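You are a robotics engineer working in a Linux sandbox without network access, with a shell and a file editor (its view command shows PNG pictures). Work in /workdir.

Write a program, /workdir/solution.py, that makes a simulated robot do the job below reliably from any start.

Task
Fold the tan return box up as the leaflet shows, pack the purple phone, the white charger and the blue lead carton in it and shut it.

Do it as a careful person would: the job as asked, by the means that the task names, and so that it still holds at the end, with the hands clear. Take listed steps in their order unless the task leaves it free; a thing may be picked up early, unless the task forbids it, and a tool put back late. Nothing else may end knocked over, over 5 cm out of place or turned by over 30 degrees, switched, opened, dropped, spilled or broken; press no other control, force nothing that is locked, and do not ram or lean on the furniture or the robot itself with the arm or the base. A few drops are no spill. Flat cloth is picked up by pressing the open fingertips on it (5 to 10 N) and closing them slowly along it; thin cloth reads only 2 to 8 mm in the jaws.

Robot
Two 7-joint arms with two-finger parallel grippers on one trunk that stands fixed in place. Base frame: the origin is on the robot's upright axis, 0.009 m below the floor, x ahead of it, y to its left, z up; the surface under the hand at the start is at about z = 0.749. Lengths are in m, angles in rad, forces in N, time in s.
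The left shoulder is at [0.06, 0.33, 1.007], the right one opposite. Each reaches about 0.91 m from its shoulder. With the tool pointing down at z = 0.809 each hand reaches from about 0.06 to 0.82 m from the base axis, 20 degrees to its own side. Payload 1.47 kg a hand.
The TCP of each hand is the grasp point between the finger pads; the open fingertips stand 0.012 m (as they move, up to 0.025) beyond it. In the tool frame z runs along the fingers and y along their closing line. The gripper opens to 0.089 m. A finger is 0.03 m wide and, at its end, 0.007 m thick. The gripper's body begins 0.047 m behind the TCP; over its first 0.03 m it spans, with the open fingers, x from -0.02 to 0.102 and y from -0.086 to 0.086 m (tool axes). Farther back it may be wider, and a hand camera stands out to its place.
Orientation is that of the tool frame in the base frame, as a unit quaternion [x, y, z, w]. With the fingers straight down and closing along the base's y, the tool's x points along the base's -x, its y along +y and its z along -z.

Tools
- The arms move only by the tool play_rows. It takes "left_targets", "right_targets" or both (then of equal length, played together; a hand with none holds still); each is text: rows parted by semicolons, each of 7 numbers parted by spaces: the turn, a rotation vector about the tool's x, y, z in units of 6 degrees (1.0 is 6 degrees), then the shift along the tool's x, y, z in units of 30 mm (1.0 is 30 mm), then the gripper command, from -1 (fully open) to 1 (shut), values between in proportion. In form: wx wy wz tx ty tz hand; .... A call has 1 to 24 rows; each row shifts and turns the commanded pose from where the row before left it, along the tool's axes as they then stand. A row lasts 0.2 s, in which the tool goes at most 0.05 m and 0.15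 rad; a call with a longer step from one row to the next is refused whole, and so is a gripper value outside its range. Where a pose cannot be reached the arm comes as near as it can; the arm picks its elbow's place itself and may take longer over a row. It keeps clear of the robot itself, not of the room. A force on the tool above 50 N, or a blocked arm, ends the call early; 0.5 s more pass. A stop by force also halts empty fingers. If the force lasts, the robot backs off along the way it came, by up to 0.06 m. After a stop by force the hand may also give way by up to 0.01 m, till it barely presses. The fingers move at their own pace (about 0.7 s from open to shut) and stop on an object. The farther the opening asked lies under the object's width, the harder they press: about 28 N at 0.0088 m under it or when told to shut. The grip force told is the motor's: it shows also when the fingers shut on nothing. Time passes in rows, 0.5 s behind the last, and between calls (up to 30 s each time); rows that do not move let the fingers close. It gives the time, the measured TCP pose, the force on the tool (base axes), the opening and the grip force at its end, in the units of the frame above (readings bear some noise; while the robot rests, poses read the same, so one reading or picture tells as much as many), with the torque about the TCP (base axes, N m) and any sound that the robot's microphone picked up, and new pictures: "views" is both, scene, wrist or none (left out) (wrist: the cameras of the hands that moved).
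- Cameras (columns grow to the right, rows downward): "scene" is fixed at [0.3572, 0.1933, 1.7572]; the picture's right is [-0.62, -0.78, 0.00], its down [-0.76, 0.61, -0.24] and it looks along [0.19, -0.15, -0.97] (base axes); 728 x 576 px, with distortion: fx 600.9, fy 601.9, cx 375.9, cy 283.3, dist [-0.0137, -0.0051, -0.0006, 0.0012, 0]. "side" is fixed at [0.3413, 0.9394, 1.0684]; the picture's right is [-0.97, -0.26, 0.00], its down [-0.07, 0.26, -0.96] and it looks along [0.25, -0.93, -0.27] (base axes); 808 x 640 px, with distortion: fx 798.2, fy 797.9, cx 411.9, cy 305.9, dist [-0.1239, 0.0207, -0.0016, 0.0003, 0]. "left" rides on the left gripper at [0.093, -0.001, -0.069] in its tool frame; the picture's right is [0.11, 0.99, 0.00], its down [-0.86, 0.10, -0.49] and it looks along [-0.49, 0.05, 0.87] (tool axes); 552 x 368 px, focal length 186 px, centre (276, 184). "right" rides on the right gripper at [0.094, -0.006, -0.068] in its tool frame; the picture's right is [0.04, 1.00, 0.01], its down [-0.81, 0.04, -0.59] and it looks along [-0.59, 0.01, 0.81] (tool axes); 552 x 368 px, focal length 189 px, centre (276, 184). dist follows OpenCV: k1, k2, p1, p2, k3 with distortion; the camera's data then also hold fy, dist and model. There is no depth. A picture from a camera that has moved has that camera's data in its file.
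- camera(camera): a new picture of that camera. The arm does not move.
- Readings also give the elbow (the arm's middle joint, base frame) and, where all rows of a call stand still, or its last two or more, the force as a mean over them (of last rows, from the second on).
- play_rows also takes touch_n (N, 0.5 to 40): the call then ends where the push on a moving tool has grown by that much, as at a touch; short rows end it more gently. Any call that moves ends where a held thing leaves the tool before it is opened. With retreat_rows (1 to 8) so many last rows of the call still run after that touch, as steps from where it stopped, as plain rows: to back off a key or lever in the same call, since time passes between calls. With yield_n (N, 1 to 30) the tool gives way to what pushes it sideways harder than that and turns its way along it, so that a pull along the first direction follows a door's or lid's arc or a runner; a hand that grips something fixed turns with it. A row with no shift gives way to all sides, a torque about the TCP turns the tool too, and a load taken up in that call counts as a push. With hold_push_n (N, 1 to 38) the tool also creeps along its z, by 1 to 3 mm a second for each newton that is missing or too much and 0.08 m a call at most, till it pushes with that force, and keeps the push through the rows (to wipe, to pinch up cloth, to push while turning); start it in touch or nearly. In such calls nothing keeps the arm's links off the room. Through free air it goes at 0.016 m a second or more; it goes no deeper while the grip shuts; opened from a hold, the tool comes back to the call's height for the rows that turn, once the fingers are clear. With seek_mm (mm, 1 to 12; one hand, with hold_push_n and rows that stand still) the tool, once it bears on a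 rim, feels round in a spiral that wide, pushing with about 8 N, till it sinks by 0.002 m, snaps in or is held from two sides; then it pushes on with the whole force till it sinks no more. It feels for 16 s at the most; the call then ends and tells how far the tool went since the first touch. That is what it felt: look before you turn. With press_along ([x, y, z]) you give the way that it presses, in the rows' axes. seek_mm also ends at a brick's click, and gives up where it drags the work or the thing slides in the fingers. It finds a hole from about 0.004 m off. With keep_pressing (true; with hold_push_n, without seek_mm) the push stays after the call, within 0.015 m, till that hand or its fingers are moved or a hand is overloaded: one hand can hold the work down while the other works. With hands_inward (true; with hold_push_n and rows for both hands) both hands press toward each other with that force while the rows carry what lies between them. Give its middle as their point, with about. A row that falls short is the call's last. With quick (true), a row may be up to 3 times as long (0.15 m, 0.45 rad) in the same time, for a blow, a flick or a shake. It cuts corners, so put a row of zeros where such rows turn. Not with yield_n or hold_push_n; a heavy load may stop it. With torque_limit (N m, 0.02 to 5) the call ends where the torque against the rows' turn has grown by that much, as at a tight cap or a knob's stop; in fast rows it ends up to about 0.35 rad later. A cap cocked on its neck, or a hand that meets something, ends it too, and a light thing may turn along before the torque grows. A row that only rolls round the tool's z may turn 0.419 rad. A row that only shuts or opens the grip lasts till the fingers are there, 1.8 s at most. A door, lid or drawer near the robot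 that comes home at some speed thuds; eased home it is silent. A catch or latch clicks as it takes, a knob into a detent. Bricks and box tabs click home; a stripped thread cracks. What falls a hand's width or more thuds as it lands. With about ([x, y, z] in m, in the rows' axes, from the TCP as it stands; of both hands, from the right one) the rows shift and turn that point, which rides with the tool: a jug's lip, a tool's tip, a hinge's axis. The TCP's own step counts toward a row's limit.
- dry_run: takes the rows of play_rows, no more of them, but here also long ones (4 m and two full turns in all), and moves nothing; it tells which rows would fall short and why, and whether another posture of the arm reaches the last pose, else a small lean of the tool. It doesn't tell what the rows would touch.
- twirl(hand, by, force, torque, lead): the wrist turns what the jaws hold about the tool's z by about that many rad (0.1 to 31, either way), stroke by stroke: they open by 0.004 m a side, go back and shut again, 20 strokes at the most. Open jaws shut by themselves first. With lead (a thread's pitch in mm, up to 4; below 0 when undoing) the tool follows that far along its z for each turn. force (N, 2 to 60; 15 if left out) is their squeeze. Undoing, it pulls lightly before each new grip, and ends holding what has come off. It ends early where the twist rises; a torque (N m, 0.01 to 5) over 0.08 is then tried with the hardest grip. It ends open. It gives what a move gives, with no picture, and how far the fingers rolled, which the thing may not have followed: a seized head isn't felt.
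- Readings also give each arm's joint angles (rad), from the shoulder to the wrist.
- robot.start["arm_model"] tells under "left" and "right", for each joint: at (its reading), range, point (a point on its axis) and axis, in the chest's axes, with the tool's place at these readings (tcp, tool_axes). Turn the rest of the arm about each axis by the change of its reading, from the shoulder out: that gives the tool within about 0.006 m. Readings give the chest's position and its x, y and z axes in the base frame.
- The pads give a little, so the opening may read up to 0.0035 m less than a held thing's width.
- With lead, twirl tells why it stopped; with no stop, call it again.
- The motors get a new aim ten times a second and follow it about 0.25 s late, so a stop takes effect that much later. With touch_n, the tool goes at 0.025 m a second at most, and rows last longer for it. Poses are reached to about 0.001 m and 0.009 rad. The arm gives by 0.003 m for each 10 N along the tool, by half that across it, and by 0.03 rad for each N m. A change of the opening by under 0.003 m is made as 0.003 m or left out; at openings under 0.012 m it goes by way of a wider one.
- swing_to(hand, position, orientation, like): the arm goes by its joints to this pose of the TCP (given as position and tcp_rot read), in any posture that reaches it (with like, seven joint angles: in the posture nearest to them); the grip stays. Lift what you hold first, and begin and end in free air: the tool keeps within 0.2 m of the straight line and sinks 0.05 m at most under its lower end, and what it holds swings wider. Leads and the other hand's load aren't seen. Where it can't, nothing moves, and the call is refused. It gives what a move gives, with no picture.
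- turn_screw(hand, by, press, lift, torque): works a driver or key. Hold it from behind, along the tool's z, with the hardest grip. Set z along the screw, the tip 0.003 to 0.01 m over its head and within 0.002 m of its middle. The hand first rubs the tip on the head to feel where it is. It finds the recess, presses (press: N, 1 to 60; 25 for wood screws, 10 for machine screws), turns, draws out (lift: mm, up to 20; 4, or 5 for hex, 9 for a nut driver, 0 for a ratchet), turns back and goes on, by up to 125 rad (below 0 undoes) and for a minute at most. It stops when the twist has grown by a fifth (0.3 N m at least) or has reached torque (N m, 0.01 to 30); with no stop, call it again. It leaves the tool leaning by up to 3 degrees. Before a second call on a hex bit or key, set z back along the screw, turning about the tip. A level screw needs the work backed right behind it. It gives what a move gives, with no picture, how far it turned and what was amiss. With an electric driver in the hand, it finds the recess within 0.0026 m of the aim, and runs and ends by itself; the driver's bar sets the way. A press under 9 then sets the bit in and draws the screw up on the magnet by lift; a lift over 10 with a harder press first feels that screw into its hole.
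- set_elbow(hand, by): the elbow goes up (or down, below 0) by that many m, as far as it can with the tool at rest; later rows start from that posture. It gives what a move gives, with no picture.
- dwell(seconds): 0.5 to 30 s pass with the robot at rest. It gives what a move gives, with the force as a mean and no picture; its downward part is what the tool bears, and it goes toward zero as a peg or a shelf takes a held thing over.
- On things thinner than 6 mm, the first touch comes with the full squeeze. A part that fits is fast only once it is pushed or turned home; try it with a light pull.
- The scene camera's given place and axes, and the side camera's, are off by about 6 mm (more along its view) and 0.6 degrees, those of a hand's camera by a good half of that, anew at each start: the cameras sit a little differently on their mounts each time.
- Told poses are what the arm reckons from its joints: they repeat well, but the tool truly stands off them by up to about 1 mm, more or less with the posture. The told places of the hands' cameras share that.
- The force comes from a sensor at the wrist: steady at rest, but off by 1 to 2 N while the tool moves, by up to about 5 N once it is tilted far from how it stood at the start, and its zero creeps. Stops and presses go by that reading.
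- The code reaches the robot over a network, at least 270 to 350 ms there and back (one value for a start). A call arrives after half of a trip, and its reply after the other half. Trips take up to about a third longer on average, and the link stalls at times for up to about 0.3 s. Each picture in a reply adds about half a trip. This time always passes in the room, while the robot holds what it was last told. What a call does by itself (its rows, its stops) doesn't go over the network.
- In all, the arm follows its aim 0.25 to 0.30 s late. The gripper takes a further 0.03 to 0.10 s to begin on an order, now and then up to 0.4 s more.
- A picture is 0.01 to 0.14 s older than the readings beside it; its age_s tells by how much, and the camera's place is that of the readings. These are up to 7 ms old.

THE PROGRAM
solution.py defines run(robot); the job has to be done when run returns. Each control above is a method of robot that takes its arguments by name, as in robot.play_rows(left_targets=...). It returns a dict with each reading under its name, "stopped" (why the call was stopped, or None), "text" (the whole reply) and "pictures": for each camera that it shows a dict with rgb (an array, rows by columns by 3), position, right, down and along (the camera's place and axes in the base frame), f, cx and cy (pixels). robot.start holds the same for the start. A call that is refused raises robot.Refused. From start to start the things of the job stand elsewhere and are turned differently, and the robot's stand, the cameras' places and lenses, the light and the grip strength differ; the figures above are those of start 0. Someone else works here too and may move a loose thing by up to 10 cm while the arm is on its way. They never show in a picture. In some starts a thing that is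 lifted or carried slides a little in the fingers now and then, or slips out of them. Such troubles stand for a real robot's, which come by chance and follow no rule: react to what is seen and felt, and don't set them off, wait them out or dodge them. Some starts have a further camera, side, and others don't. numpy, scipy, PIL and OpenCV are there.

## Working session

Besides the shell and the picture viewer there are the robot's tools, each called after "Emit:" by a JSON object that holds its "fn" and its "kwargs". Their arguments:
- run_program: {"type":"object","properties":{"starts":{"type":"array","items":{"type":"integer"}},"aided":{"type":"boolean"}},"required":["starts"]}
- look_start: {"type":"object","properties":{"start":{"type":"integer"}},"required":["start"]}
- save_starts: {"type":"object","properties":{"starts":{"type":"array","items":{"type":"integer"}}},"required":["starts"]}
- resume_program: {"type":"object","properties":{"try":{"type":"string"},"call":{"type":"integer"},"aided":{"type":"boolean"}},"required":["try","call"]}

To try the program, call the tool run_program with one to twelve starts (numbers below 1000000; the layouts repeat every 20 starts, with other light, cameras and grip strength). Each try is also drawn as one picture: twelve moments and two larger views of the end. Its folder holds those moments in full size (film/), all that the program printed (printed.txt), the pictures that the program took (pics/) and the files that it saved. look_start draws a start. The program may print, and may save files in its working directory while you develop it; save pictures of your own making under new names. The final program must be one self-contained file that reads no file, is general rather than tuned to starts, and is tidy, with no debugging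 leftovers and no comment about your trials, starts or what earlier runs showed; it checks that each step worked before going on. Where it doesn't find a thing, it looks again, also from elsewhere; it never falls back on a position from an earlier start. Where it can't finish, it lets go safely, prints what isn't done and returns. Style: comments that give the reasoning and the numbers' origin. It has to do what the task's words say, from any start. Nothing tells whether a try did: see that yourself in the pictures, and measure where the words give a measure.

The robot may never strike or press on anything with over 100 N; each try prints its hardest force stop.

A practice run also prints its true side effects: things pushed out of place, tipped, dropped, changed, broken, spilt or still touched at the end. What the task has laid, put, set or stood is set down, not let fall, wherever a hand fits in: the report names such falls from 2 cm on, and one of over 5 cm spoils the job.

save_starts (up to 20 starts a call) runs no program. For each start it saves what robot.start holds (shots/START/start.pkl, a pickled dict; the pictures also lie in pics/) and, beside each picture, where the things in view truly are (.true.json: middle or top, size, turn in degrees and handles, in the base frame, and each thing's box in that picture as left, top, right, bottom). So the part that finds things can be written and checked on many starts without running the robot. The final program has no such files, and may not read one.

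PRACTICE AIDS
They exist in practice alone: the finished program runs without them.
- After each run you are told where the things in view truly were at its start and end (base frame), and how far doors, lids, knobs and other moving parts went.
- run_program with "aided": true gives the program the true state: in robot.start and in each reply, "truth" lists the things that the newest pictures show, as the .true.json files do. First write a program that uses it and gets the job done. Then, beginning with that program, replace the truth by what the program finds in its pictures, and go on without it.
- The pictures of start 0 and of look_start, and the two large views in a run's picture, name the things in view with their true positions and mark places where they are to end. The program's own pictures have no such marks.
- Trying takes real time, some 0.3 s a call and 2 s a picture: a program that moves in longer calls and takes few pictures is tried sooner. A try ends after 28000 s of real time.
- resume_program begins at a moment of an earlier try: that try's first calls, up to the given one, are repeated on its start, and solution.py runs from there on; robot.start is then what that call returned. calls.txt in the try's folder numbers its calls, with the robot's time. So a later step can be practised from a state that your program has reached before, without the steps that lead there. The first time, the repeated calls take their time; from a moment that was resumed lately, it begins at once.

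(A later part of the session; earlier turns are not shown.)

```bash
cd /workdir && wc -l src/* && cat src/1_base.py && cat src/4_arms.py
```

```text
  182 src/1_base.py
  259 src/2_vision.py
  104 src/3_things.py
  217 src/4_arms.py
  519 src/5_fold.py
  263 src/6_pack.py
   82 src/9_dev.py
    9 src/e1.py
   16 src/e2.py
 1651 total
"""Fold the return box, pack the phone, the charger and the lead carton, shut it.

One hand holds the card down while the other folds.  Folded card springs back
to about 0.57 of the largest angle that it was bent to, so whatever has to stand
by itself (sides, ears, wings) is first bent far past the right angle.

Lengths are in mm, angles in degrees and forces in N.  Most places are given in
the box's frame: its origin lies on the table under the middle of the box's
bottom, u runs to the box's right side, v toward its lid and z up.
"""
import itertools
import re
from functools import partial

import cv2
import numpy as np
from scipy.optimize import least_squares
from scipy.spatial.transform import Rotation

# ---------------------------------------------------------------- geometry

X, Y, Z = np.eye(3)
LEFT, RIGHT = HANDS = ('left', 'right')


class Trouble(Exception):
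    """A step didn't come out as it should."""


def vec(*numbers):
    return np.array(numbers, float)


def cos(angle):
    return np.cos(np.radians(angle))


def sin(angle):
    return np.sin(np.radians(angle))


def norm(v):
    return np.linalg.norm(v, axis=-1)


def wrap(angle, period=360):
    return (angle + period / 2) % period - period / 2


def heading(azimuth):
    return vec(cos(azimuth), sin(azimuth), 0)


def azimuth(v):
    return np.degrees(np.arctan2(v[1], v[0]))


def turn(rotation_vector):
    return Rotation.from_rotvec(np.radians(rotation_vector)).as_matrix()


def turn_vector(matrix):
    return np.degrees(Rotation.from_matrix(matrix).as_rotvec())


def tool(camera, lean=0, toward=0):
    """Tool axes: fingers down, the camera's side at azimuth `camera`, and then
    the wrist leant by `lean` toward azimuth `toward`."""
    return turn(lean * heading(toward + 90)) @ turn(camera * Z) @ np.diag([1., -1, -1])


def rectangle(length, width):
    return vec((-1, -1, 0), (1, -1, 0), (1, 1, 0), (-1, 1, 0)) * (length / 2, width / 2, 0)


class Frame:
    """A level frame in the robot's base frame."""

    def __init__(self, x=0., y=0., z=0., yaw=0.):
        self.origin, self.yaw, self.axes = vec(x, y, z), yaw, turn(yaw * Z)

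    def to_base(self, points):
        return np.asarray(points, float) @ self.axes.T + self.origin

    def from_base(self, points):
        return (np.asarray(points, float) - self.origin) @ self.axes

    def moved(self, u=0., v=0., z=0., yaw=0.):
        return Frame(*self.to_base((u, v, z)), self.yaw + yaw)


class Prism:
    """A convex outline drawn out along z, then turned by `axes` and shifted."""

    def __init__(self, outline, height, axes, shift):
        low = np.c_[np.asarray(outline, float), np.zeros(len(outline))]
        out = np.cross(np.roll(low, -1, 0) - low, Z)
        out *= np.sign(((low - low.mean(0)) * out).sum(1))[:, None] / norm(out)[:, None]
        self.low, self.high = low @ axes.T + shift, (low + height * Z) @ axes.T + shift
        self.normals = np.vstack([out, -Z, Z]) @ axes.T
        self.offsets = (self.normals * np.vstack([self.low, self.low[0], self.high[0]])).sum(1)

    def depth(self, eye, rays):
        """How far each ray goes from the eye till it meets the prism (inf: never)."""
        rate = rays @ self.normals.T
        cut = (self.offsets - self.normals @ eye) / np.where(rate == 0, 1e-12, rate)
        near = np.where(rate < 0, cut, 0).max(-1)
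        return np.where(near < np.where(rate >= 0, cut, np.inf).min(-1), near, np.inf)

    def contour(self, eye, spacing):
        """Points on the rim as seen from the eye, each with the rim's direction
        there and a direction that leads off the prism across the line of sight."""
        n = len(self.low)
        faces_eye = self.normals @ eye > self.offsets
        middle = (self.low.mean(0) + self.high.mean(0)) / 2
        found = [np.zeros((0, 3, 3))]
        for i in range(n):
            j = (i + 1) % n
            for a, b, other in ((self.low[i], self.low[j], n), (self.high[i], self.high[j], n + 1),
                                (self.low[j], self.high[j], j)):
                count = int(norm(b - a) / spacing)
                if count and faces_eye[i] != faces_eye[other]:
                    out = np.cross(b - a, a - eye)
                    out *= np.sign(out @ (a - middle)) / norm(out)
                    points = a + np.outer((np.arange(count) + .5) / count, b - a)
                    found.append(np.stack(np.broadcast_arrays(points, (b - a) / norm(b - a), out), 1))
        return np.concatenate(found)


# ---------------------------------------------------------------- the blank

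CARD = 2.8          # thickness of the corrugated card; creases turn about its middle
BOARD_HEIGHT = 6    # of the red board that the three things lie on


def band(half_a, v_a, half_b, v_b):
    return [(-half_a, v_a), (half_a, v_a), (half_b, v_b), (-half_b, v_b)]


# The die-cut pattern as measured on the flat blank.  For each panel: the panel
# that it hangs on, a point of the crease, the azimuth in which it leaves the
# crease, and its outline.
PANELS = {
    'bottom': (None, (0, 0), 0, band(94, -74.1, 94, 74.1)),
    'front wall': ('bottom', (0, -74.1), -90, band(95, -74.1, 95, -112.2)),
    'wall top': ('front wall', (0, -112.2), -90, band(90.5, -112.2, 90.5, -118.9)),
    'inner wall': ('wall top', (0, -118.9), -90, band(90.5, -118.9, 88, -155.2)),
    'back wall': ('bottom', (0, 74.1), 90, band(91.5, 74.1, 91.5, 112.1)),
    'lid': ('back wall', (0, 112.1), 90, band(89.5, 112.1, 89.5, 249.9)),
    'flap': ('lid', (0, 249.9), 90, band(84, 249.9, 73, 279.6)),
}
SIDES = {'right': 1, 'left': -1}
for _side, _sign in SIDES.items():
    for _name, _parent, _crease, _out, _outline in (
            ('side', 'bottom', (94, 0), 0, [(94, -70.8), (132, -70.8), (132, 70.8), (94, 70.8)]),
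            ('back ear', _side + ' side', (94, 70.8), 90,
             [(97, 70.8), (130, 70.8), (130, 97), (120, 115.8), (97, 115.8)]),
            ('front ear', _side + ' side', (94, -70.8), -90,
             [(97, -70.8), (130, -70.8), (130, -101), (120, -119.6), (97, -119.6)]),
            ('tab', 'inner wall', (0, -155.2), -90, [(34, -155.2), (69, -155.2), (67, -158), (36, -158)]),
            ('wing', 'lid', (89.5, 0), 0,
             [(89.5, 118), (94, 119), (107, 130), (119, 151.6), (119, 232), (89.5, 242)])):
        PANELS[f'{_side} {_name}'] = (_parent, (_sign * _crease[0], _crease[1]), 90 + _sign * (_out - 90),
                                      [(_sign * u, v) for u, v in _outline])


def place_panels(frame, angles):
    """Each panel's turn and shift from the flat pattern into the base frame, with
    the creases bent by `angles` (left out: flat)."""
    placed = {}
    for name, (parent, crease, out, _) in PANELS.items():
        axes, shift = placed[name] = placed.get(parent, (frame.axes, frame.origin))
        if name in angles:
            pivot, bent = vec(*crease, CARD / 2), axes @ turn(angles[name] * heading(out - 90))
            placed[name] = bent, shift + axes @ pivot - bent @ pivot
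    return placed


def box_prisms(frame, angles):
    return {name: Prism(PANELS[name][3], CARD, *placing) for name, placing in place_panels(frame, angles).items()}


# ---------------------------------------------------------------- the arms

PAD = 6.5           # a fingertip's thickness
HALF_FINGER = 15    # half a finger's width
LOST_WAY = 3.5      # how far a sideways push goes before it bears: the joints stick and the pads give
OPEN = 88.8         # the widest opening
SHOULDERS = {LEFT: vec(60, 330, 1007), RIGHT: vec(60, -330, 1007)}


def beyond(gap):
    """How far the fingertips stand beyond the TCP; they swing on 55 mm links."""
    return np.sqrt(55 ** 2 - (gap / 2 - 9.2) ** 2) - 29.4


class Way:
    """A waypoint: the tool's point `at` (tool axes, from the middle between the
    fingertips) lies at `point` and pushes with the force `push`.  The fingers
    stand `gap` apart and are told to close `squeeze` more.  The hand comes by
    at most `step` a row."""

    def __init__(self, point, axes, gap=0, at=(0, 0, 0), step=40, push=(0, 0, 0), squeeze=0):
        self.point, self.axes, self.step, self.push = vec(*point), axes, step, vec(*push)
        self.at, self.opening = vec(*at) + beyond(gap) * Z, gap - squeeze


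class Arms:
    """Plays waypoints that are given in `frame`."""

    def __init__(self, robot):
        self.robot, self.reading, self.frame = robot, robot.start, Frame()
        self.model = robot.start['arm_model']
        # Rows go on from the commanded pose, which no reading tells, so it is kept here.
        self.aim = {hand: self.pose(hand) for hand in HANDS}
        self.opening = {hand: self.gap(hand) for hand in HANDS}
        self.height_error = dict.fromkeys(HANDS, 0.)
        self.clicks = 0

    def pose(self, hand):
        return (1000 * vec(*self.reading[hand + '_position']),
                Rotation.from_quat(self.reading[hand + '_tcp_rot']).as_matrix())

    def gap(self, hand):
        return 1000 * self.reading[hand + '_finger_gap']

    def grip_force(self, hand):
        return self.reading[hand + '_gripper_force']

    def force(self, hand):
        return vec(*self.reading[hand + '_wrist_force']) @ self.frame.axes

    def tip(self, hand, at=(0, 0, 0)):
        position, axes = self.pose(hand)
        return self.frame.from_base(position + axes @ (at + beyond(self.gap(hand)) * Z)) - self.height_error[hand] * Z

    def body(self, hand):
        """The hand behind its fingers, with its camera and the wrist."""
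        position, axes = self.pose(hand)
        return Prism(rectangle(180, 100)[:, :2] + (25, 0), 290, axes, position - 320 * axes[:, 2])

    def here(self, hand, shift=(0, 0, 0), opening=None, step=40, relaxed=False):
        """A waypoint off the commanded pose or, relaxed, off the measured one."""
        position, axes = self.pose(hand) if relaxed else self.aim[hand]
        opening = self.opening[hand] if opening is None else opening
        point = self.frame.from_base(position) - self.height_error[hand] * Z + shift
        return Way(point, self.frame.axes.T @ axes, opening, -beyond(opening) * Z, step)

    def give(self, hand, axes, at, force):
        """How far the tool shifts and turns under a force at its point `at`.

        The stiffnesses (N m/rad of joints, trunk and tool, N/m along and across
        the tool) come from presses on a table.  The shift is kept to 25 mm, as
        an arm that lags its aim by more counts as blocked.
        """
        model, spin, shift, joints = self.model[hand], np.eye(3), np.zeros(3), []
        for axis, point, angle in zip(model['axis'], model['point'],
                                      np.subtract(self.reading[hand + '_joint angles'], model['at'])):
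            axis, point = spin @ axis, spin @ point + shift
            step = turn(np.degrees(angle) * axis)
            spin, shift = step @ spin, step @ (shift - point) + point
            joints.append((axis, point))
        tcp = spin @ model['tcp'] + shift
        jacobian = np.array([np.r_[np.cross(axis, tcp - point), axis]
                             for axis, point in joints + [(axis, -Z) for axis in (X, Y, Z)]])
        load = np.r_[force, np.cross(axes @ at / 1000, force)]
        along = axes[:, 2] * (axes[:, 2] @ force)
        bend = (jacobian @ load / vec(1540, 1210, 915, 645, 430, 720, 230, 10700, 10700, 4870)) @ jacobian
        bend += np.r_[along / 3990 + (force - along) / 11090, load[3:] / 31.3]
        bend *= .025 / max(norm(bend[:3]), .025)
        return 1000 * bend[:3], np.degrees(bend[3:])

    def target(self, hand, way):
        """The TCP's pose to command for a waypoint."""
        axes = self.frame.axes @ way.axes
        shift, twist = self.give(hand, axes, way.at, self.frame.axes @ way.push)
        position = self.frame.to_base(way.point) + self.height_error[hand] * Z - axes @ way.at
        return position + shift, turn(twist) @ axes

    def slack(self, hand, ways):
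        """The reach that is left at the farthest waypoint.  Upper arm and forearm
        span 649; the wrist sits 247 behind the TCP and 76 to the side."""
        def left_over(position, axes):
            arm = position - 247 * axes[:, 2] - SHOULDERS[hand]
            along = arm @ axes[:, 2]
            return 649 - np.hypot(along, norm(arm - along * axes[:, 2]) - 76)
        return min(left_over(*self.target(hand, way)) for way in ways)

    def leaning(self, hand, camera, point):
        """Tool axes for work near a point, leant toward the shoulder as far as reach asks."""
        home = azimuth(self.frame.from_base(SHOULDERS[hand]) - point)
        for lean in range(0, 41, 4):
            if self.slack(hand, [Way(point, tool(camera, lean, home))]) > 25:
                break
        return tool(camera, lean, home)

    @staticmethod
    def split(hand, axes):
        """The camera's azimuth, in the range that the last joint allows, and the lean."""
        lean = np.degrees(np.arccos(min(-axes[2, 2], 1))) * heading(azimuth(-axes[:, 2]) + 90)
        middle = 330 if hand == LEFT else 30
        return middle + wrap(azimuth(turn(-lean) @ axes[:, 0]) - middle), lean

    def steps(self, hand, start, goal, opening, at=np.zeros(3), step=30):
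        """Poses from start to goal, within a row's limits of 50 mm and 8.6 degrees."""
        (camera_a, lean_a), (camera_b, lean_b) = self.split(hand, start[1]), self.split(hand, goal[1])
        a, b = start[0] + start[1] @ at, goal[0] + goal[1] @ at
        count = max(1, int(np.ceil(max(norm(b - a) / step, abs(camera_b - camera_a) / 7.6,
                                       norm(lean_b - lean_a) / 7.5) - 1e-6)))
        while True:
            poses = []
            for k in np.arange(1, count + 1) / count:
                axes = turn(lean_a + k * (lean_b - lean_a)) @ tool(camera_a + k * (camera_b - camera_a))
                poses.append((a + k * (b - a) - axes @ at, axes, opening))
            if all(norm(q[0] - p[0]) < 48 and norm(turn_vector(p[1].T @ q[1])) < 8.4
                   for p, q in zip([start] + poses, poses)):
                return poses
            count += 1

    def move(self, hand, *ways, **options):
        return self.move_both({hand: ways}, **options)

    def move_both(self, ways, **options):
        """Go through each hand's waypoints; True if a touch ended the move."""
        paths = {}
        for hand in ways:
            path = [self.aim[hand]]
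            for way in ways[hand]:
                path += self.steps(hand, path[-1], self.target(hand, way), way.opening, way.at, way.step)
            paths[hand] = path[1:]
        return self.play(paths, **options)

    def rows(self, hand, path):
        rows = []
        for position, axes, opening in path:
            last_position, last_axes = self.aim[hand]
            numbers = (*turn_vector(last_axes.T @ axes) / 6, *(position - last_position) @ last_axes / 30,
                       np.clip(1 - 2 * opening / OPEN, -1, 1))
            rows.append(' '.join(f'{n:.5f}' for n in numbers))
            self.aim[hand], self.opening[hand] = (position, axes), opening
        return ';'.join(rows)

    def play(self, paths, carrying=False, **options):
        while count := max(map(len, paths.values())):
            paths = {hand: path + path[-1:] * (count - len(path)) for hand, path in paths.items()}
            self.call('play_rows', **{hand + '_targets': self.rows(hand, path[:24]) for hand, path in paths.items()},
                      **options)
            stop, aimed = self.reading['stopped'], self.aim
            short = re.search(r'.*out of reach.*', self.reading['text'])
            if not stop and not short:
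                paths = {hand: path[24:] for hand, path in paths.items()}
                continue
            # A stop makes the measured poses the commanded ones, and so ends any press.
            self.aim = {hand: self.pose(hand) if stop or hand in paths else aimed[hand] for hand in HANDS}
            if stop and 'touch_n' in options and 'as much as was asked' in stop:
                return True
            if short or carrying or 'left the tool' not in stop:
                raise Trouble(stop or short[0])
            # Card that slides off a spread finger reads like a lost load; go on from there.
            row = re.search(r'row (\d+)', stop)
            done = min(int(row[1]) if row else 24, count - 1)
            paths = {hand: paths[hand][done:] if hand in paths else [(*aimed[hand], self.opening[hand])]
                     for hand in HANDS}
            paths = {hand: self.steps(hand, self.aim[hand], path[0], path[0][2]) + path[1:]
                     for hand, path in paths.items()}
        return False

    def call(self, control, **arguments):
        try:
            self.reading = getattr(self.robot, control)(**arguments)
        except self.robot.Refused as refusal:
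            raise Trouble(f'{control} was refused: {refusal}') from refusal
        self.clicks += sum(line.count('click') for line in self.reading['text'].splitlines() if 'heard' in line)

    def wait(self, seconds):
        self.call('dwell', seconds=seconds)

    def set_grip(self, hand, opening):
        self.move(hand, self.here(hand, opening=opening))

    def settle(self, hand):
        """For a hand in free air: drop an error in the kept aim."""
        if norm(self.pose(hand)[0] - self.aim[hand][0]) > 1.8:
            self.aim[hand] = self.pose(hand)

    def swing(self, hand, way):
        """Go to a waypoint with the elbow up, clear of the wall and of the other arm."""
        position, axes = self.target(hand, way)
        sign, out = (-1 if hand == LEFT else 1), azimuth(position - SHOULDERS[hand])
        roll = np.radians(wrap(out - self.split(hand, axes)[0]))
        self.call('swing_to', hand=hand, position=list(position / 1000),
                  orientation=list(Rotation.from_matrix(axes).as_quat()),
                  like=[sign * np.radians(out), .5, 0, 1.5, 0, 1.1, sign * roll])
        self.aim[hand] = position, axes
        self.settle(hand)
        if self.reading['stopped']:
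            raise Trouble(self.reading['stopped'])
```

```bash
cd /workdir && cat src/5_fold.py
```

```text
# ---------------------------------------------------------------- folding

# How the front's three creases stand by themselves after each stage.
FRONT = {stage: dict(zip(('front wall', 'wall top', 'inner wall'), angles)) for stage, angles in
         {'flat': (0, 0, 0), 'lifted': (20, 10, 0), 'raised': (50, 31, 0), 'rolled': (52, 57, 32),
          'locked': (89, 86, 94)}.items()}


class Crease:
    """Where a panel is worked: a point of its crease, and the panel's width from there."""

    def __init__(self, name, v, width):
        (u, _), self.out = PANELS[name][1:3]
        self.name, self.width = name, width
        self.pivot, self.outward = vec(u, v, CARD / 2), heading(self.out)

    def along(self, angle):
        return self.outward * cos(angle) + Z * sin(angle)

    def onward(self, angle):
        return Z * cos(angle) - self.outward * sin(angle)

    def point(self, angle, short=0):
        """On the face that is pushed, `short` of the free edge."""
        return self.pivot + (self.width - short) * self.along(angle) - CARD / 2 * self.onward(angle)


def front_point(wall, top, inner, out, off=0):
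    """A point `out` along the inner wall, `off` its outer face, when the front's
    three creases are bent so; and the way that a push on that face goes."""
    def along(angle):
        return vec(0, -cos(angle), sin(angle))
    total = wall + top + inner
    onward = along(total + 90)
    return (vec(0, -74.1, CARD / 2) + 38.1 * along(wall) + 6.7 * along(wall + top) + out * along(total)
            - (CARD / 2 + off) * onward), onward


def lid_point(wall, slope, out):
    """A point on the lid's outer face, with the back wall and the lid at these slopes."""
    return (vec(0, 74.1, CARD / 2) + 38 * vec(0, cos(wall), sin(wall)) + out * vec(0, cos(slope), sin(slope))
            + CARD / 2 * vec(0, sin(slope), -cos(slope)))


def clearance(frame, zones, board):
    """How far the board keeps off zones (half width, least v, greatest v) of a frame."""
    rim = frame.from_base(np.concatenate([np.linspace(a, b, 30) for a, b in zip(board, np.roll(board, 1, 0))]))
    return min(np.max([abs(rim[:, 0]) - half, low - rim[:, 1], rim[:, 1] - high], 0).min()
               for half, low, high in zones)


class Folder:
    """Finds the box and folds it.  `arms.frame` is the box's frame as last seen."""

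    def __init__(self, robot):
        self.robot, self.arms = robot, Arms(robot)
        self.casts = {name: colour_cast(picture['rgb']) for name, picture in robot.start['pictures'].items()}
        self.mounts = {}
        self.angles = {}
        self.doubts = []
        self.holding = None
        self.place = self.packing_place = self.board = None

    # ------------------------------------------------------------ looking

    def view(self, camera):
        return View(self.robot.camera(camera=camera)['pictures'][camera], self.casts[camera],
                    self.mounts.get(camera, np.zeros(6)), [self.arms.body(hand) for hand in HANDS if hand != camera])

    def doubt(self, *names, angles=range(0, 110, 10)):
        """Have the next looks measure these creases."""
        self.doubts = [[{name: angle} for angle in angles] for name in names]

    def look(self, reach=12):
        """Measure the box's place anew, and the creases that are in doubt."""
        frame, angles, loose = self.arms.frame, self.angles, ()
        if self.mounts:
            views = [self.view(hand) for hand in HANDS]
            for choices in self.doubts:
                angles = likeliest(views, frame, [choices[0] | angles] + [angles | choice for choice in choices])
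            # Flat panels fix the box's place, and the wall's top is too narrow to be measured.
            loose = {name for choices in self.doubts for name in choices[0] if abs(angles[name]) > 4} - {'wall top'}
            fit = fit_box(views, frame, angles, loose, reach)
        else:
            fit = fit_box([self.view(LEFT)], frame, angles, reach=reach, free_z=True)
        if fit is None:
            raise Trouble("the box isn't seen where it was")
        self.arms.frame = Frame(*fit[0].origin[:2], frame.origin[2], fit[0].yaw)
        self.angles = angles | {name: fit[1][name] for name in loose}

    def check(self, least, *names):
        for name in names:
            if self.angles[name] < least:
                raise Trouble(f'the {name} stands at only {self.angles[name]:.0f} degrees')

    def aside(self, hand):
        """A waypoint on the hand's own side from which its camera sees the box."""
        point = vec(-20, 270, 170) if hand == LEFT else vec(-20, -190, 170)
        return Way(point, self.arms.leaning(hand, 0, point), 30)

    def hover(self, hand, u, v, camera, gap=0, height=100):
        self.arms.move(hand, Way((u, v, height), self.arms.leaning(hand, camera, vec(u, v, height)), gap))
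        self.arms.settle(hand)

    # ------------------------------------------------------------ placing the blank

    def survey(self):
        """Find the blank, the table's edge and the board, and choose where to work."""
        arms = self.arms
        arms.move_both({hand: [arms.here(hand, max(1000 - arms.pose(hand)[0][2], 0) * Z)] for hand in HANDS})
        box = search_box([self.view(camera) for camera in (*HANDS, 'scene')], Frame(570, 50, 745), {}, 350)
        arms.frame = Frame(*np.clip(box.origin, (450, -150, 0), (600, 220, 999)))
        # The hands turn their cameras round by the inner side, so they part first.
        arms.move(LEFT, arms.here(LEFT, (0, 220 - arms.tip(LEFT)[1], 0)))
        arms.swing(RIGHT, Way((0, -220, 240), tool(0), OPEN))
        arms.swing(LEFT, Way((0, 120, 240), tool(0), OPEN))
        views = [self.view(hand) for hand in HANDS]
        fit = fit_box(views[:1], search_box(views, box, {}, 150), {}, reach=20, free_z=True)
        if fit is None:
            raise Trouble("the flat box wasn't found")
        box = fit[0]
        edge, self.board = find_table_edge(views, box), find_board(views, box)
        if edge is None or self.board is None:
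            raise Trouble("the table's edge or the board wasn't found")
        arms.frame = box
        # Both hands reach all creases when the box lies square to the table, some
        # 470 ahead.  Its bottom stays on the table, the hands stay within the
        # stretch that the blank has left free, and its front keeps off the board.
        free = edge.from_base(box.to_base(plane(vec(-119, 119), vec(-119, 240))))[..., 0].max()
        for y in np.arange(min(40, box.origin[1] + 180), 330, 5):
            rim = edge.moved(v=(y - edge.to_base(130 * X)[1]) / cos(edge.yaw))
            self.place = rim.moved(np.clip(470 - rim.origin[0], 100, max(135, free - 185)))
            if clearance(self.place, [(150, -170, 300), (45, -222, 0)], self.board) > 0:
                break
        self.packing_place = self.place.moved(v=-np.clip(self.place.origin[1] - 10, 0, 90))

    def feel(self, hand, v, gap):
        """Set the fingertips on the flat card and give the height at which they bear."""
        arms = self.arms
        arms.move(hand, Way((0, v, 60), tool(0), gap), Way((0, v, 20), tool(0), gap, step=20))
        free = arms.force(hand)[2]
        if not arms.move(hand, Way((0, v, -20), tool(0), gap, step=3), touch_n=4):
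            raise Trouble("the fingers didn't meet the card")
        height = arms.tip(hand)[2]
        arms.move(hand, Way((0, v, height), tool(0), gap, push=-8 * Z))
        if arms.force(hand)[2] - free < 3:
            raise Trouble("the fingers don't bear on the card")
        return arms.tip(hand)[2]

    def slide(self):
        """Slide the box to its place under the left hand's spread fingertips."""
        arms, v, gap = self.arms, (0 if self.angles else 50), (60 if self.angles else 80)
        self.let_go()
        for _ in range(4):
            arms.move_both({LEFT: [Way((0, v + 40, 150), tool(0), gap)],
                            RIGHT: [Way(arms.frame.from_base(self.place.to_base((0, -330, 200))),
                                        tool(self.place.yaw - arms.frame.yaw), 30)]})
            arms.settle(LEFT)
            self.look()
            goal, yaw = arms.frame.from_base(self.place.to_base(v * Y)) * (1, 1, 0), self.place.yaw - arms.frame.yaw
            if norm(goal - v * Y) < 10 and abs(yaw) < 3:
                return
            height = self.feel(LEFT, v, gap)
            if not self.mounts:
                arms.frame, height = arms.frame.moved(z=height - CARD), CARD
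            path = self.slide_path(v * Y, goal, yaw)
            arms.move(LEFT, *[Way(point + height * Z, tool(spin), gap, step=15, push=-12 * Z) for point, spin in path],
                      *[Way(goal + (height + up) * Z, tool(yaw), gap, step=step) for up, step in ((3, 4), (70, 40))])
            arms.frame = Frame(*self.place.origin[:2], arms.frame.origin[2], self.place.yaw)
        raise Trouble("the box doesn't slide to its place")

    def slide_path(self, start, goal, yaw):
        """Places and turns on the way, bowed away from the board as little as keeps off it."""
        frame = self.arms.frame
        zones = [(96, -76, 280)] if self.angles.get('inner wall', 0) > 60 else [(132, -120, 240), (90, -158, 280)]
        away = heading(azimuth(start - frame.from_base(self.board.mean(0))))

        def path(bow):
            return [(start + k * (goal - start) + bow * min(k, 1 - k, .1) * 10 * away, yaw * ramp(k, .1, .9))
                    for k in np.linspace(0, 1, 11)]

        def room(bow):
            return min(clearance(frame.moved(*point, spin).moved(*-start), zones, self.board)
                       for point, spin in path(bow)[1:])
        return path(max(range(0, 70, 10), key=lambda bow: min(room(bow), 12)))

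    def calibrate(self):
        """Feel the table with each hand and find how the hand cameras sit."""
        arms, views, heights = self.arms, {}, {}
        for hand, other, side in ((LEFT, RIGHT, 1), (RIGHT, LEFT, -1)):
            arms.move(other, Way((-20, 50 - 340 * side, 200), tool(0), 30))
            views[hand] = []
            for camera, v, height in ((-90, -20, 130), (0, 50, 160), (90, 110, 130)):
                self.hover(hand, 0, 30 + side * v, side * camera, OPEN, height)
                views[hand].append(self.view(hand))
                if camera == 0:
                    heights[hand] = self.feel(hand, 30 + side * 80, 44)
                    arms.move(hand, arms.here(hand, 10 * Z, step=5, relaxed=True), arms.here(hand, 70 * Z))
        arms.frame = arms.frame.moved(z=heights[LEFT] - CARD)
        arms.height_error[RIGHT] += heights[RIGHT] - heights[LEFT]
        self.mounts, arms.frame = calibrate(views, arms.frame)

    # ------------------------------------------------------------ holding down

    def hold(self, hand, v, lean=35, z=CARD, camera=0, force=34):
        """Pin the card at v with shut fingers, the wrist leant out of the other hand's way."""
        arms, other = self.arms, RIGHT if hand == LEFT else LEFT
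        if self.holding == (hand, v):
            return
        self.let_go()
        axes = tool(camera, lean, 90 if hand == LEFT else -90)
        corner = vec(HALF_FINGER, 5, 0) * np.sign(-axes[2].round(3))
        arms.move_both({other: [self.aside(other)],
                        hand: [arms.here(hand)] * 2 + [Way((0, v, 85), axes, at=corner)]})
        arms.settle(hand)
        self.look()
        free = arms.force(hand)[2]
        arms.move(hand, Way((0, v, 60), axes, at=corner), Way((0, v, z + 5), axes, at=corner, step=30),
                  Way((0, v, z), axes, at=corner, step=3), Way((0, v, z), axes, at=corner, step=4, push=-force * Z))
        self.holding = hand, v
        if arms.force(hand)[2] - free < force / 3:
            raise Trouble("the holding hand doesn't bear on the box")

    def let_go(self):
        if self.holding:
            arms, (hand, _), self.holding = self.arms, self.holding, None
            arms.move(hand, *[arms.here(hand, up * Z, step=step, relaxed=True) for up, step in ((0, 6), (6, 6), (85, 40))])

    # ------------------------------------------------------------ single creases

    def pinch(self, crease, camera):
        """Start a panel that lies flat on the table.

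        One fingertip presses the card down inside the crease, the other stands on
        the table and closes on the cut edge.  Rocking the hand on the first lifts
        that edge by friction.  The edge creeps off the pad within two seconds, so
        the hold is short; it leaves the panel up by 5 to 10 degrees.
        """
        arms, out, rise = self.arms, crease.outward, 19
        side = np.sign(tool(camera)[:, 1] @ out)

        def way(z, gap, squeeze=0, press=26, up=0, off=0, step=40, inward=0, on_both=False):
            angle = np.degrees(np.arcsin(z / crease.width))
            edge = crease.point(angle) * (1, 1, 0) + (z + up) * Z + off * out
            axes = tool(camera, np.degrees(np.arcsin((CARD - z) / (gap + 5))) + .3 * (z == 0), crease.out)
            y = 0 if on_both else -gap / 2 - 5
            return Way(edge + side * (y - gap / 2) * axes[:, 1], axes, gap, (0, side * y, 0), step,
                       -press * Z - inward * out, squeeze)

        arms.move(LEFT, way(0, 80, press=0, up=60, off=4), way(0, 80, press=0, up=6, off=4, step=30),
                  way(0, 80, press=0, off=4, step=3), way(0, 80, press=10, off=4, step=3, on_both=True))
        arms.set_grip(LEFT, 70)
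        lift = [way(rise * part, 73 - 3.3 * k, 6.3, inward=3) for k, part in enumerate((.25, .55, .8, 1))]
        arms.move(LEFT, way(1.2, 76.5, 6.5), *lift, *lift[-1:] * 6, way(.65 * rise, 65, 5, 20),
                  way(.4 * rise, 67, 3, 10), way(5, 76, press=0, off=4), way(0, 80, press=0, up=8, off=5))

    def bend(self, crease, camera, to):
        """Bend a flat panel to `to`: pinch it up, then take its edge round with a finger's pad."""
        arms = self.arms
        side = np.sign(tool(camera)[:, 1] @ crease.outward)

        def pad(point, lean, step=10, push=(0, 0, 0)):
            return Way(point, tool(camera, lean, crease.out), 44, (0, 22 * side, 0), step, push)

        self.hover(LEFT, *crease.point(0, 36)[:2], camera, 80)
        self.look()
        self.pinch(crease, camera)
        arms.move(LEFT, pad(crease.point(0, -5) + 8 * Z, 8), pad(crease.point(0, -5) + Z, 8, 4))
        # While the panel is low, only friction lifts its edge, so the pad also pushes toward the crease.
        arms.move(LEFT, *[pad(crease.point(angle, LOST_WAY * inward / 10) + min(8, crease.width * sin(angle) - 1)
                              * tool(camera, lean, crease.out)[:, 2], lean,
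                              push=onward * crease.onward(angle) - inward * crease.along(angle))
                          for angle, lean, inward, onward in ((10, 8, 7, 0), (17, 8, 7, 3), (26, 10, 6, 4.5),
                                                              (38, 10, 3, 4.5), (52, 8, 0, 4.5), (66, 6, 0, 4.5),
                                                              (80, 3, 0, 4.5))],
                  *[pad(crease.point(angle, 8), 0, push=5 * crease.onward(angle))
                    for angle in np.linspace(95, to, 2 + (to > 110))])
        arms.wait(1)
        loaded = arms.force(LEFT)
        arms.move(LEFT, *[pad(crease.point(angle, 8), 0) for angle in np.linspace(to - 10, .45 * to, 6)],
                  pad(crease.point(.45 * to, 8) + 50 * Z, 0, 20))
        if norm(loaded - arms.force(LEFT)) < 1.5:
            raise Trouble(f"the {crease.name} didn't come up")
        self.angles[crease.name] = .52 * to

    def overbend(self, hand, crease, camera, start, stages):
        """Push a raised panel on with shut fingers through (angle, force) stages, let
        the crease take its set, and ease it back to upright."""
        arms = self.arms
        axes = arms.leaning(hand, camera, crease.point(start) + 15 * crease.outward + 20 * Z)
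        corner = (0, -PAD * np.sign(axes[:, 1] @ crease.outward), 0)

        def way(angle, force=0, off=0, up=0, step=10):
            point = crease.point(angle, 6) if angle > 90 else crease.point(angle) - 6 * Z
            return Way(point + off * crease.outward + up * Z, axes, 0, corner, step, force * crease.onward(angle))

        arms.move(hand, *[way(start, off=8, up=40, step=40)] * 2, way(start, off=8, step=14), way(start), way(90, 3),
                  *[way(angle, force) for angle, force in stages])
        arms.wait(2)
        arms.move(hand, *[way(angle) for angle in np.arange(stages[-1][0] - 8, 90, -16)], way(86), way(86, off=6),
                  way(86, off=6, up=40, step=20))
        self.angles[crease.name] = 88
        # A side that is bent far over presses its ears backward on the flat walls.
        for name, (parent, *_) in PANELS.items():
            if parent == crease.name:
                self.angles.setdefault(name, -37)

    def ear(self, hand, side, end):
        """Sweep an ear of a standing side inward with shut fingers, far enough to stay at 90."""
        su, sv = SIDES[side], 1 if end == 'back' else -1
        axes = self.arms.leaning(hand, 90 * sv, vec(su * 150, sv * 118, 40))

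        def way(angle, off=0, up=0, step=10):
            along, outer = vec(-su * sin(angle), sv * cos(angle), 0), vec(su * cos(angle), sv * sin(angle), 0)
            # The fingers' corner keeps 33 from the crease; nearer, it would bend the side instead.
            to_middle = vec(su * PAD * np.clip((90 - angle) / 20, -1, 1), sv * 14, 0)
            return Way(vec(su * 97, sv * 70.8, 28 + up) + 33 * along + (CARD / 2 + off) * outer + to_middle,
                       axes, at=(0, 0, -10), step=step)

        self.arms.move(hand, *[way(0, 46, 48, 40)] * 2, way(0, 46, 0, 20))
        self.arms.move(hand, way(0, step=16), *[way(angle, step=12) for angle in np.linspace(19, 155, 8)])
        self.arms.wait(2.5)
        self.arms.move(hand, way(120), way(90, 3), way(90, 3, 48, 20))
        self.angles.update({f'{side} {end} ear': 90, side + ' side': 79})

    # ------------------------------------------------------------ the leaflet's steps

    def stand(self, crease, first, stages, least):
        """Bend a panel so that it stays upright, from wherever an earlier attempt has left it."""
        self.doubt(crease.name)
        if self.angles.get(crease.name, 0) < 40:
            self.bend(crease, 90, first)
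        self.overbend(LEFT, crease, 90, min(self.angles[crease.name], 80), stages)
        self.hover(LEFT, 0, max(crease.pivot[1], 60), 90)
        self.look()
        self.check(least, crease.name)

    def fold_side(self, side):
        self.hold(RIGHT, -45)
        self.stand(Crease(side + ' side', 30, 38), 120, ((110, 5), (138, 8), (161, 15)), 82)

    def fold_ears(self, end):
        hand, names = (LEFT if end == 'back' else RIGHT), [f'{side} {end} ear' for side in SIDES]
        above = (0, 60, 90) if hand == LEFT else (0, -65, -90)
        self.doubt(*names, angles=(-38, 0, 30, 90))
        self.hold(*((RIGHT, -45) if hand == LEFT else (LEFT, 50)))
        self.hover(hand, *above)
        for side, name in zip(SIDES, names):
            if self.angles[name] < 70:
                self.ear(hand, side, end)
        self.hover(hand, *above)
        self.look()
        self.check(70, *names)

    def right_sides(self):
        """Folding the ears pulls the sides outward a little; a short hold rights them."""
        self.doubt('right side', 'left side')
        self.hold(LEFT, 50)
        for side in reversed(SIDES):
            self.overbend(RIGHT, Crease(side + ' side', -45, 38), -90, 75, ((93, 4),))
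        self.hover(RIGHT, 0, -60, -90)
        self.look()
        self.check(81, 'right side', 'left side')

    def raise_front(self):
        """Hook the front's free edge, bring the wall up and crease it over the ears."""
        arms = self.arms

        def pad(point, lean, step=10, push=(0, 0, 0)):
            return Way(point, tool(0, lean, -90), 44, (0, 22, 0), step, push)

        def hook(stages):
            """Stand the pad on the table, push on the cut edge, and lift that by friction."""
            ways = [pad((0, -161, 6), 4, 30), pad((0, -161, 0), 4, 3, -2 * Z), pad((0, -155, 0), 4, 3, -2 * Z),
                    *[pad((0, LOST_WAY - 155, 0), 4, 3, (0, 7, -2))] * 4]
            for wall, curl, depth, force in stages:
                point = front_point(wall, curl, curl, 36.3)[0] + LOST_WAY * Y - depth * Z
                ways.append(pad(point, 4 + depth / 2, push=force * Y))
            return ways

        self.hover(RIGHT, 0, -135, 0, 44)
        self.look()
        # The pad's very tip loses the edge once the card is steeper than about 40 degrees.
        # But each lift leaves the edge higher off the table, for a deeper hold the next time.
        low = [(1, 0, 0, 7), (3, 2, 0, 7), (6, 3, 0, 7), (9, 5, 0, 7)]
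        for stages in (low, low + [(13, 7, 1, 7), (17, 7, 1, 7), (22, 8, 1, 7)] + [(22, 8, 1, 7)] * 12):
            arms.move(RIGHT, *hook(stages), pad((0, -151, 20), 4))
        ways = hook([(10, 5, 7, 6), (18, 7, 8, 6), (28, 8, 9, 5), (42, 8, 10, 3), (56, 8, 12, 1)])
        for *creases, force in ((70, 8, 8, 2.5), (82, 8, 8, 2.5), (91, 15, 9, 6), (91, 35, 10, 6), (91, 55, 10, 6)):
            point, onward = front_point(*creases, 24)
            ways.append(pad(point, 3, push=force * onward))
        arms.move(RIGHT, *ways)
        arms.wait(2)
        loaded = arms.force(RIGHT)
        back = [front_point(*creases, 24, off)[0]
                for *creases, off in ((88, 45, 5, 0), (75, 38, 3, 0), (60, 33, 0, 0), (48, 28, 0, 4))]
        arms.move(RIGHT, *[pad(point, 3) for point in back], pad(back[-1] + (0, -5, 30), 3, 30))
        if norm(loaded - arms.force(RIGHT)) < 2:
            raise Trouble("the front wall didn't come up")
        self.angles.update(FRONT['raised'])

    def roll_front(self):
        """Roll the inner wall over the ears with shut fingers, till its tabs meet the bottom."""
        arms = self.arms

        def way(wall, top, inner, out=30, force=0, lean=0, off=0, up=0, step=10):
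            # Once the inner wall points downward, the fingertips' other edge bears on it.
            past = wall + top + inner > 180 + lean
            point, onward = front_point(wall, top, inner, out - 2 * PAD * past, off)
            return Way(point + up * Z, tool(0, lean, -90), 0, (0, PAD if past else -PAD, 0), step,
                       force * onward - 2 * past * Z)

        arms.move(RIGHT, *[way(48, 28, 0, off=10, up=22)] * 3, way(48, 28, 0, off=10), way(48, 28, 0),
                  way(65, 35, 4, force=2), way(80, 42, 6, force=3), way(91, 50, 8, force=5), way(91, 70, 10, 33, 6))
        arms.move(RIGHT, *[way(91, top, inner, out, 7.5, lean, step=4) for top, inner, out, lean in
                           ((92, 12, 37, 0), (97, 30, 38, 0), (97, 48, 39, 0), (96, 62, 39, -6))])
        arms.wait(2)
        arms.move(RIGHT, *[Way((0, v, z), tool(0), step=step) for v, z, step in
                           ((-40, 25, 20), (-36, 40, 10), (-45, 65, 10), (-80, 80, 12), (-110, 80, 15))])
        self.angles.update(FRONT['rolled'])

    def lock_front(self):
        """Straddle the rolled front, squeeze it together and press its tabs home."""
        arms = self.arms

        def pad(point, lean, gap, step=10, push=(0, 0, 0), squeeze=0):
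            return Way(point, tool(0, lean, -90), gap, (0, gap / 2, 0), step, push, squeeze)

        wall = Crease('front wall', -74.1, 38.1)
        # The outer pad stands the wall up; the leant hand keeps the other finger over the roll.
        arms.move(RIGHT, pad((0, -120, 70), 38, 0, 20), *[pad((0, -125, 60), 38, 60, 20)] * 2,
                  pad(wall.point(40, 4) - 4 * wall.onward(40), 38, 60, 15),
                  *[pad(wall.point(angle, 6), 38, 60, push=3 * wall.onward(angle)) for angle in (55, 72, 89)])
        arms.move(RIGHT, *[pad(wall.point(89, 6), 38, gap, push=4 * Y) for gap in (52, 44, 38, 34, 34)],
                  pad(wall.point(89, 6), 0, 34, push=(0, 4, -4)))
        arms.move(RIGHT, *[pad((0, -77, z), 0, 34, 3, -8 * Z) for z in (22, 4, 4)], pad((0, -76, 5), 0, 34))
        for opening, gap in ((26, 31), (18, 23), (12, 17), (0, 10)):
            arms.move(RIGHT, *[pad((0, -75.5, 5), 0, gap, squeeze=gap - opening)] * 2)
        squeezed = arms.gap(RIGHT)
        arms.set_grip(RIGHT, 24)
        arms.move(RIGHT, Way((0, -70, 58), tool(0), 24, step=20))
        if squeezed > 13:
            raise Trouble("the front wall doesn't close up")
        arms.move(RIGHT, *[Way((0, -68, 55), tool(0))] * 2, Way((0, -68, 43), tool(0), step=5),
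                  *[Way((0, -68, 41), tool(0), step=4, push=-22 * Z)] * 3)
        arms.move(RIGHT, Way((0, -68, 43), tool(0), step=4), Way((0, -68, 100), tool(0)))
        self.angles.update(FRONT['locked'])

    def fold_front(self):
        self.doubts = [list(FRONT.values())]
        self.hold(LEFT, 50)
        if self.angles.get('front wall', 0) < 36:
            self.raise_front()
            self.look()
            self.check(36, 'front wall')
        if self.angles['wall top'] + self.angles['inner wall'] < 60:
            self.roll_front()
            self.look()
        self.lock_front()
        self.look()
        self.check(78, 'front wall')

    def bring_nearer(self):
        """The front no longer lies on the table, so the lid may come nearer the right hand."""
        self.place = self.packing_place
        self.slide()

    def fold_wing(self, side):
        self.hold(RIGHT, 146, lean=42)
        self.stand(Crease(side + ' wing', 213, 29.5), 108, ((138, 6), (165, 10)), 90)

    def fold_flap(self):
        """The flap is left springy: it presses on the front wall, and that holds the lid shut."""
        self.hold(RIGHT, 146, lean=42)
        self.doubt('flap')
        if self.angles.get('flap', 0) < 35:
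            self.arms.move(LEFT, self.arms.here(LEFT, max(280 - self.arms.tip(LEFT)[1], 0) * Y))
            self.hover(LEFT, 0, 280, 0, 44)
            self.bend(Crease('flap', 249.9, 29.7), 0, 108)
            self.look()
        self.check(35, 'flap')

    def raise_back(self):
        """Stand the back wall up by the flap.  The hand pulls, so that the lid's own
        crease stays straight; then it bends the flap again and leaves the lid half open."""
        arms = self.arms

        def way(slope, lean=0, gap=0, off=(0, 0, 0), pull=0, step=25):
            along = vec(0, cos(slope), sin(slope))
            return Way(vec(0, 74.1, CARD / 2) + 175.8 * along + off, tool(0, lean, -90), gap, (0, 0, 7), step,
                       pull * along)

        self.doubts = [[{'back wall': wall, 'lid': lid} for wall, lid in
                        ((0, 0), (15, 0), (30, 0), (43, 0), (55, 0), (15, 25), (30, 25), (50, 25), (50, 50),
                         (70, 70), (88, 92))]]
        if self.angles.get('back wall', 0) > 30:
            return
        self.hold(RIGHT, -15, lean=24, force=22)
        self.hover(LEFT, 0, 240, 0, 44)
        self.look()
        arms.move(LEFT, way(0, gap=44, off=(0, 6, 45)), way(0, gap=44, off=(0, 6, 0), step=15),
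                  *[way(0, gap=gap) for gap in (30, 18, 8)])
        arms.set_grip(LEFT, 0)
        if arms.gap(LEFT) < 1:
            raise Trouble("the fingers missed the flap")
        arms.move(LEFT, *[way(slope, pull=4) for slope in (0, 20, 35, 50, 65, 80, 90, 96)])
        arms.wait(2)
        arms.move(LEFT, *[way(slope, lean) for slope, lean in ((85, 0), (70, 0), (55, 10), (42, 25), (32, 42))])
        arms.wait(2)
        arms.move(LEFT, way(40, 25), way(48, 12))
        arms.wait(1.5)
        arms.set_grip(LEFT, 30)
        arms.move(LEFT, arms.here(LEFT, 45 * Z, step=25), Way((0, 260, 200), tool(0), 30))
        self.angles.update({'back wall': 43, 'flap': 50})
        self.look()
        self.check(30, 'back wall')
```

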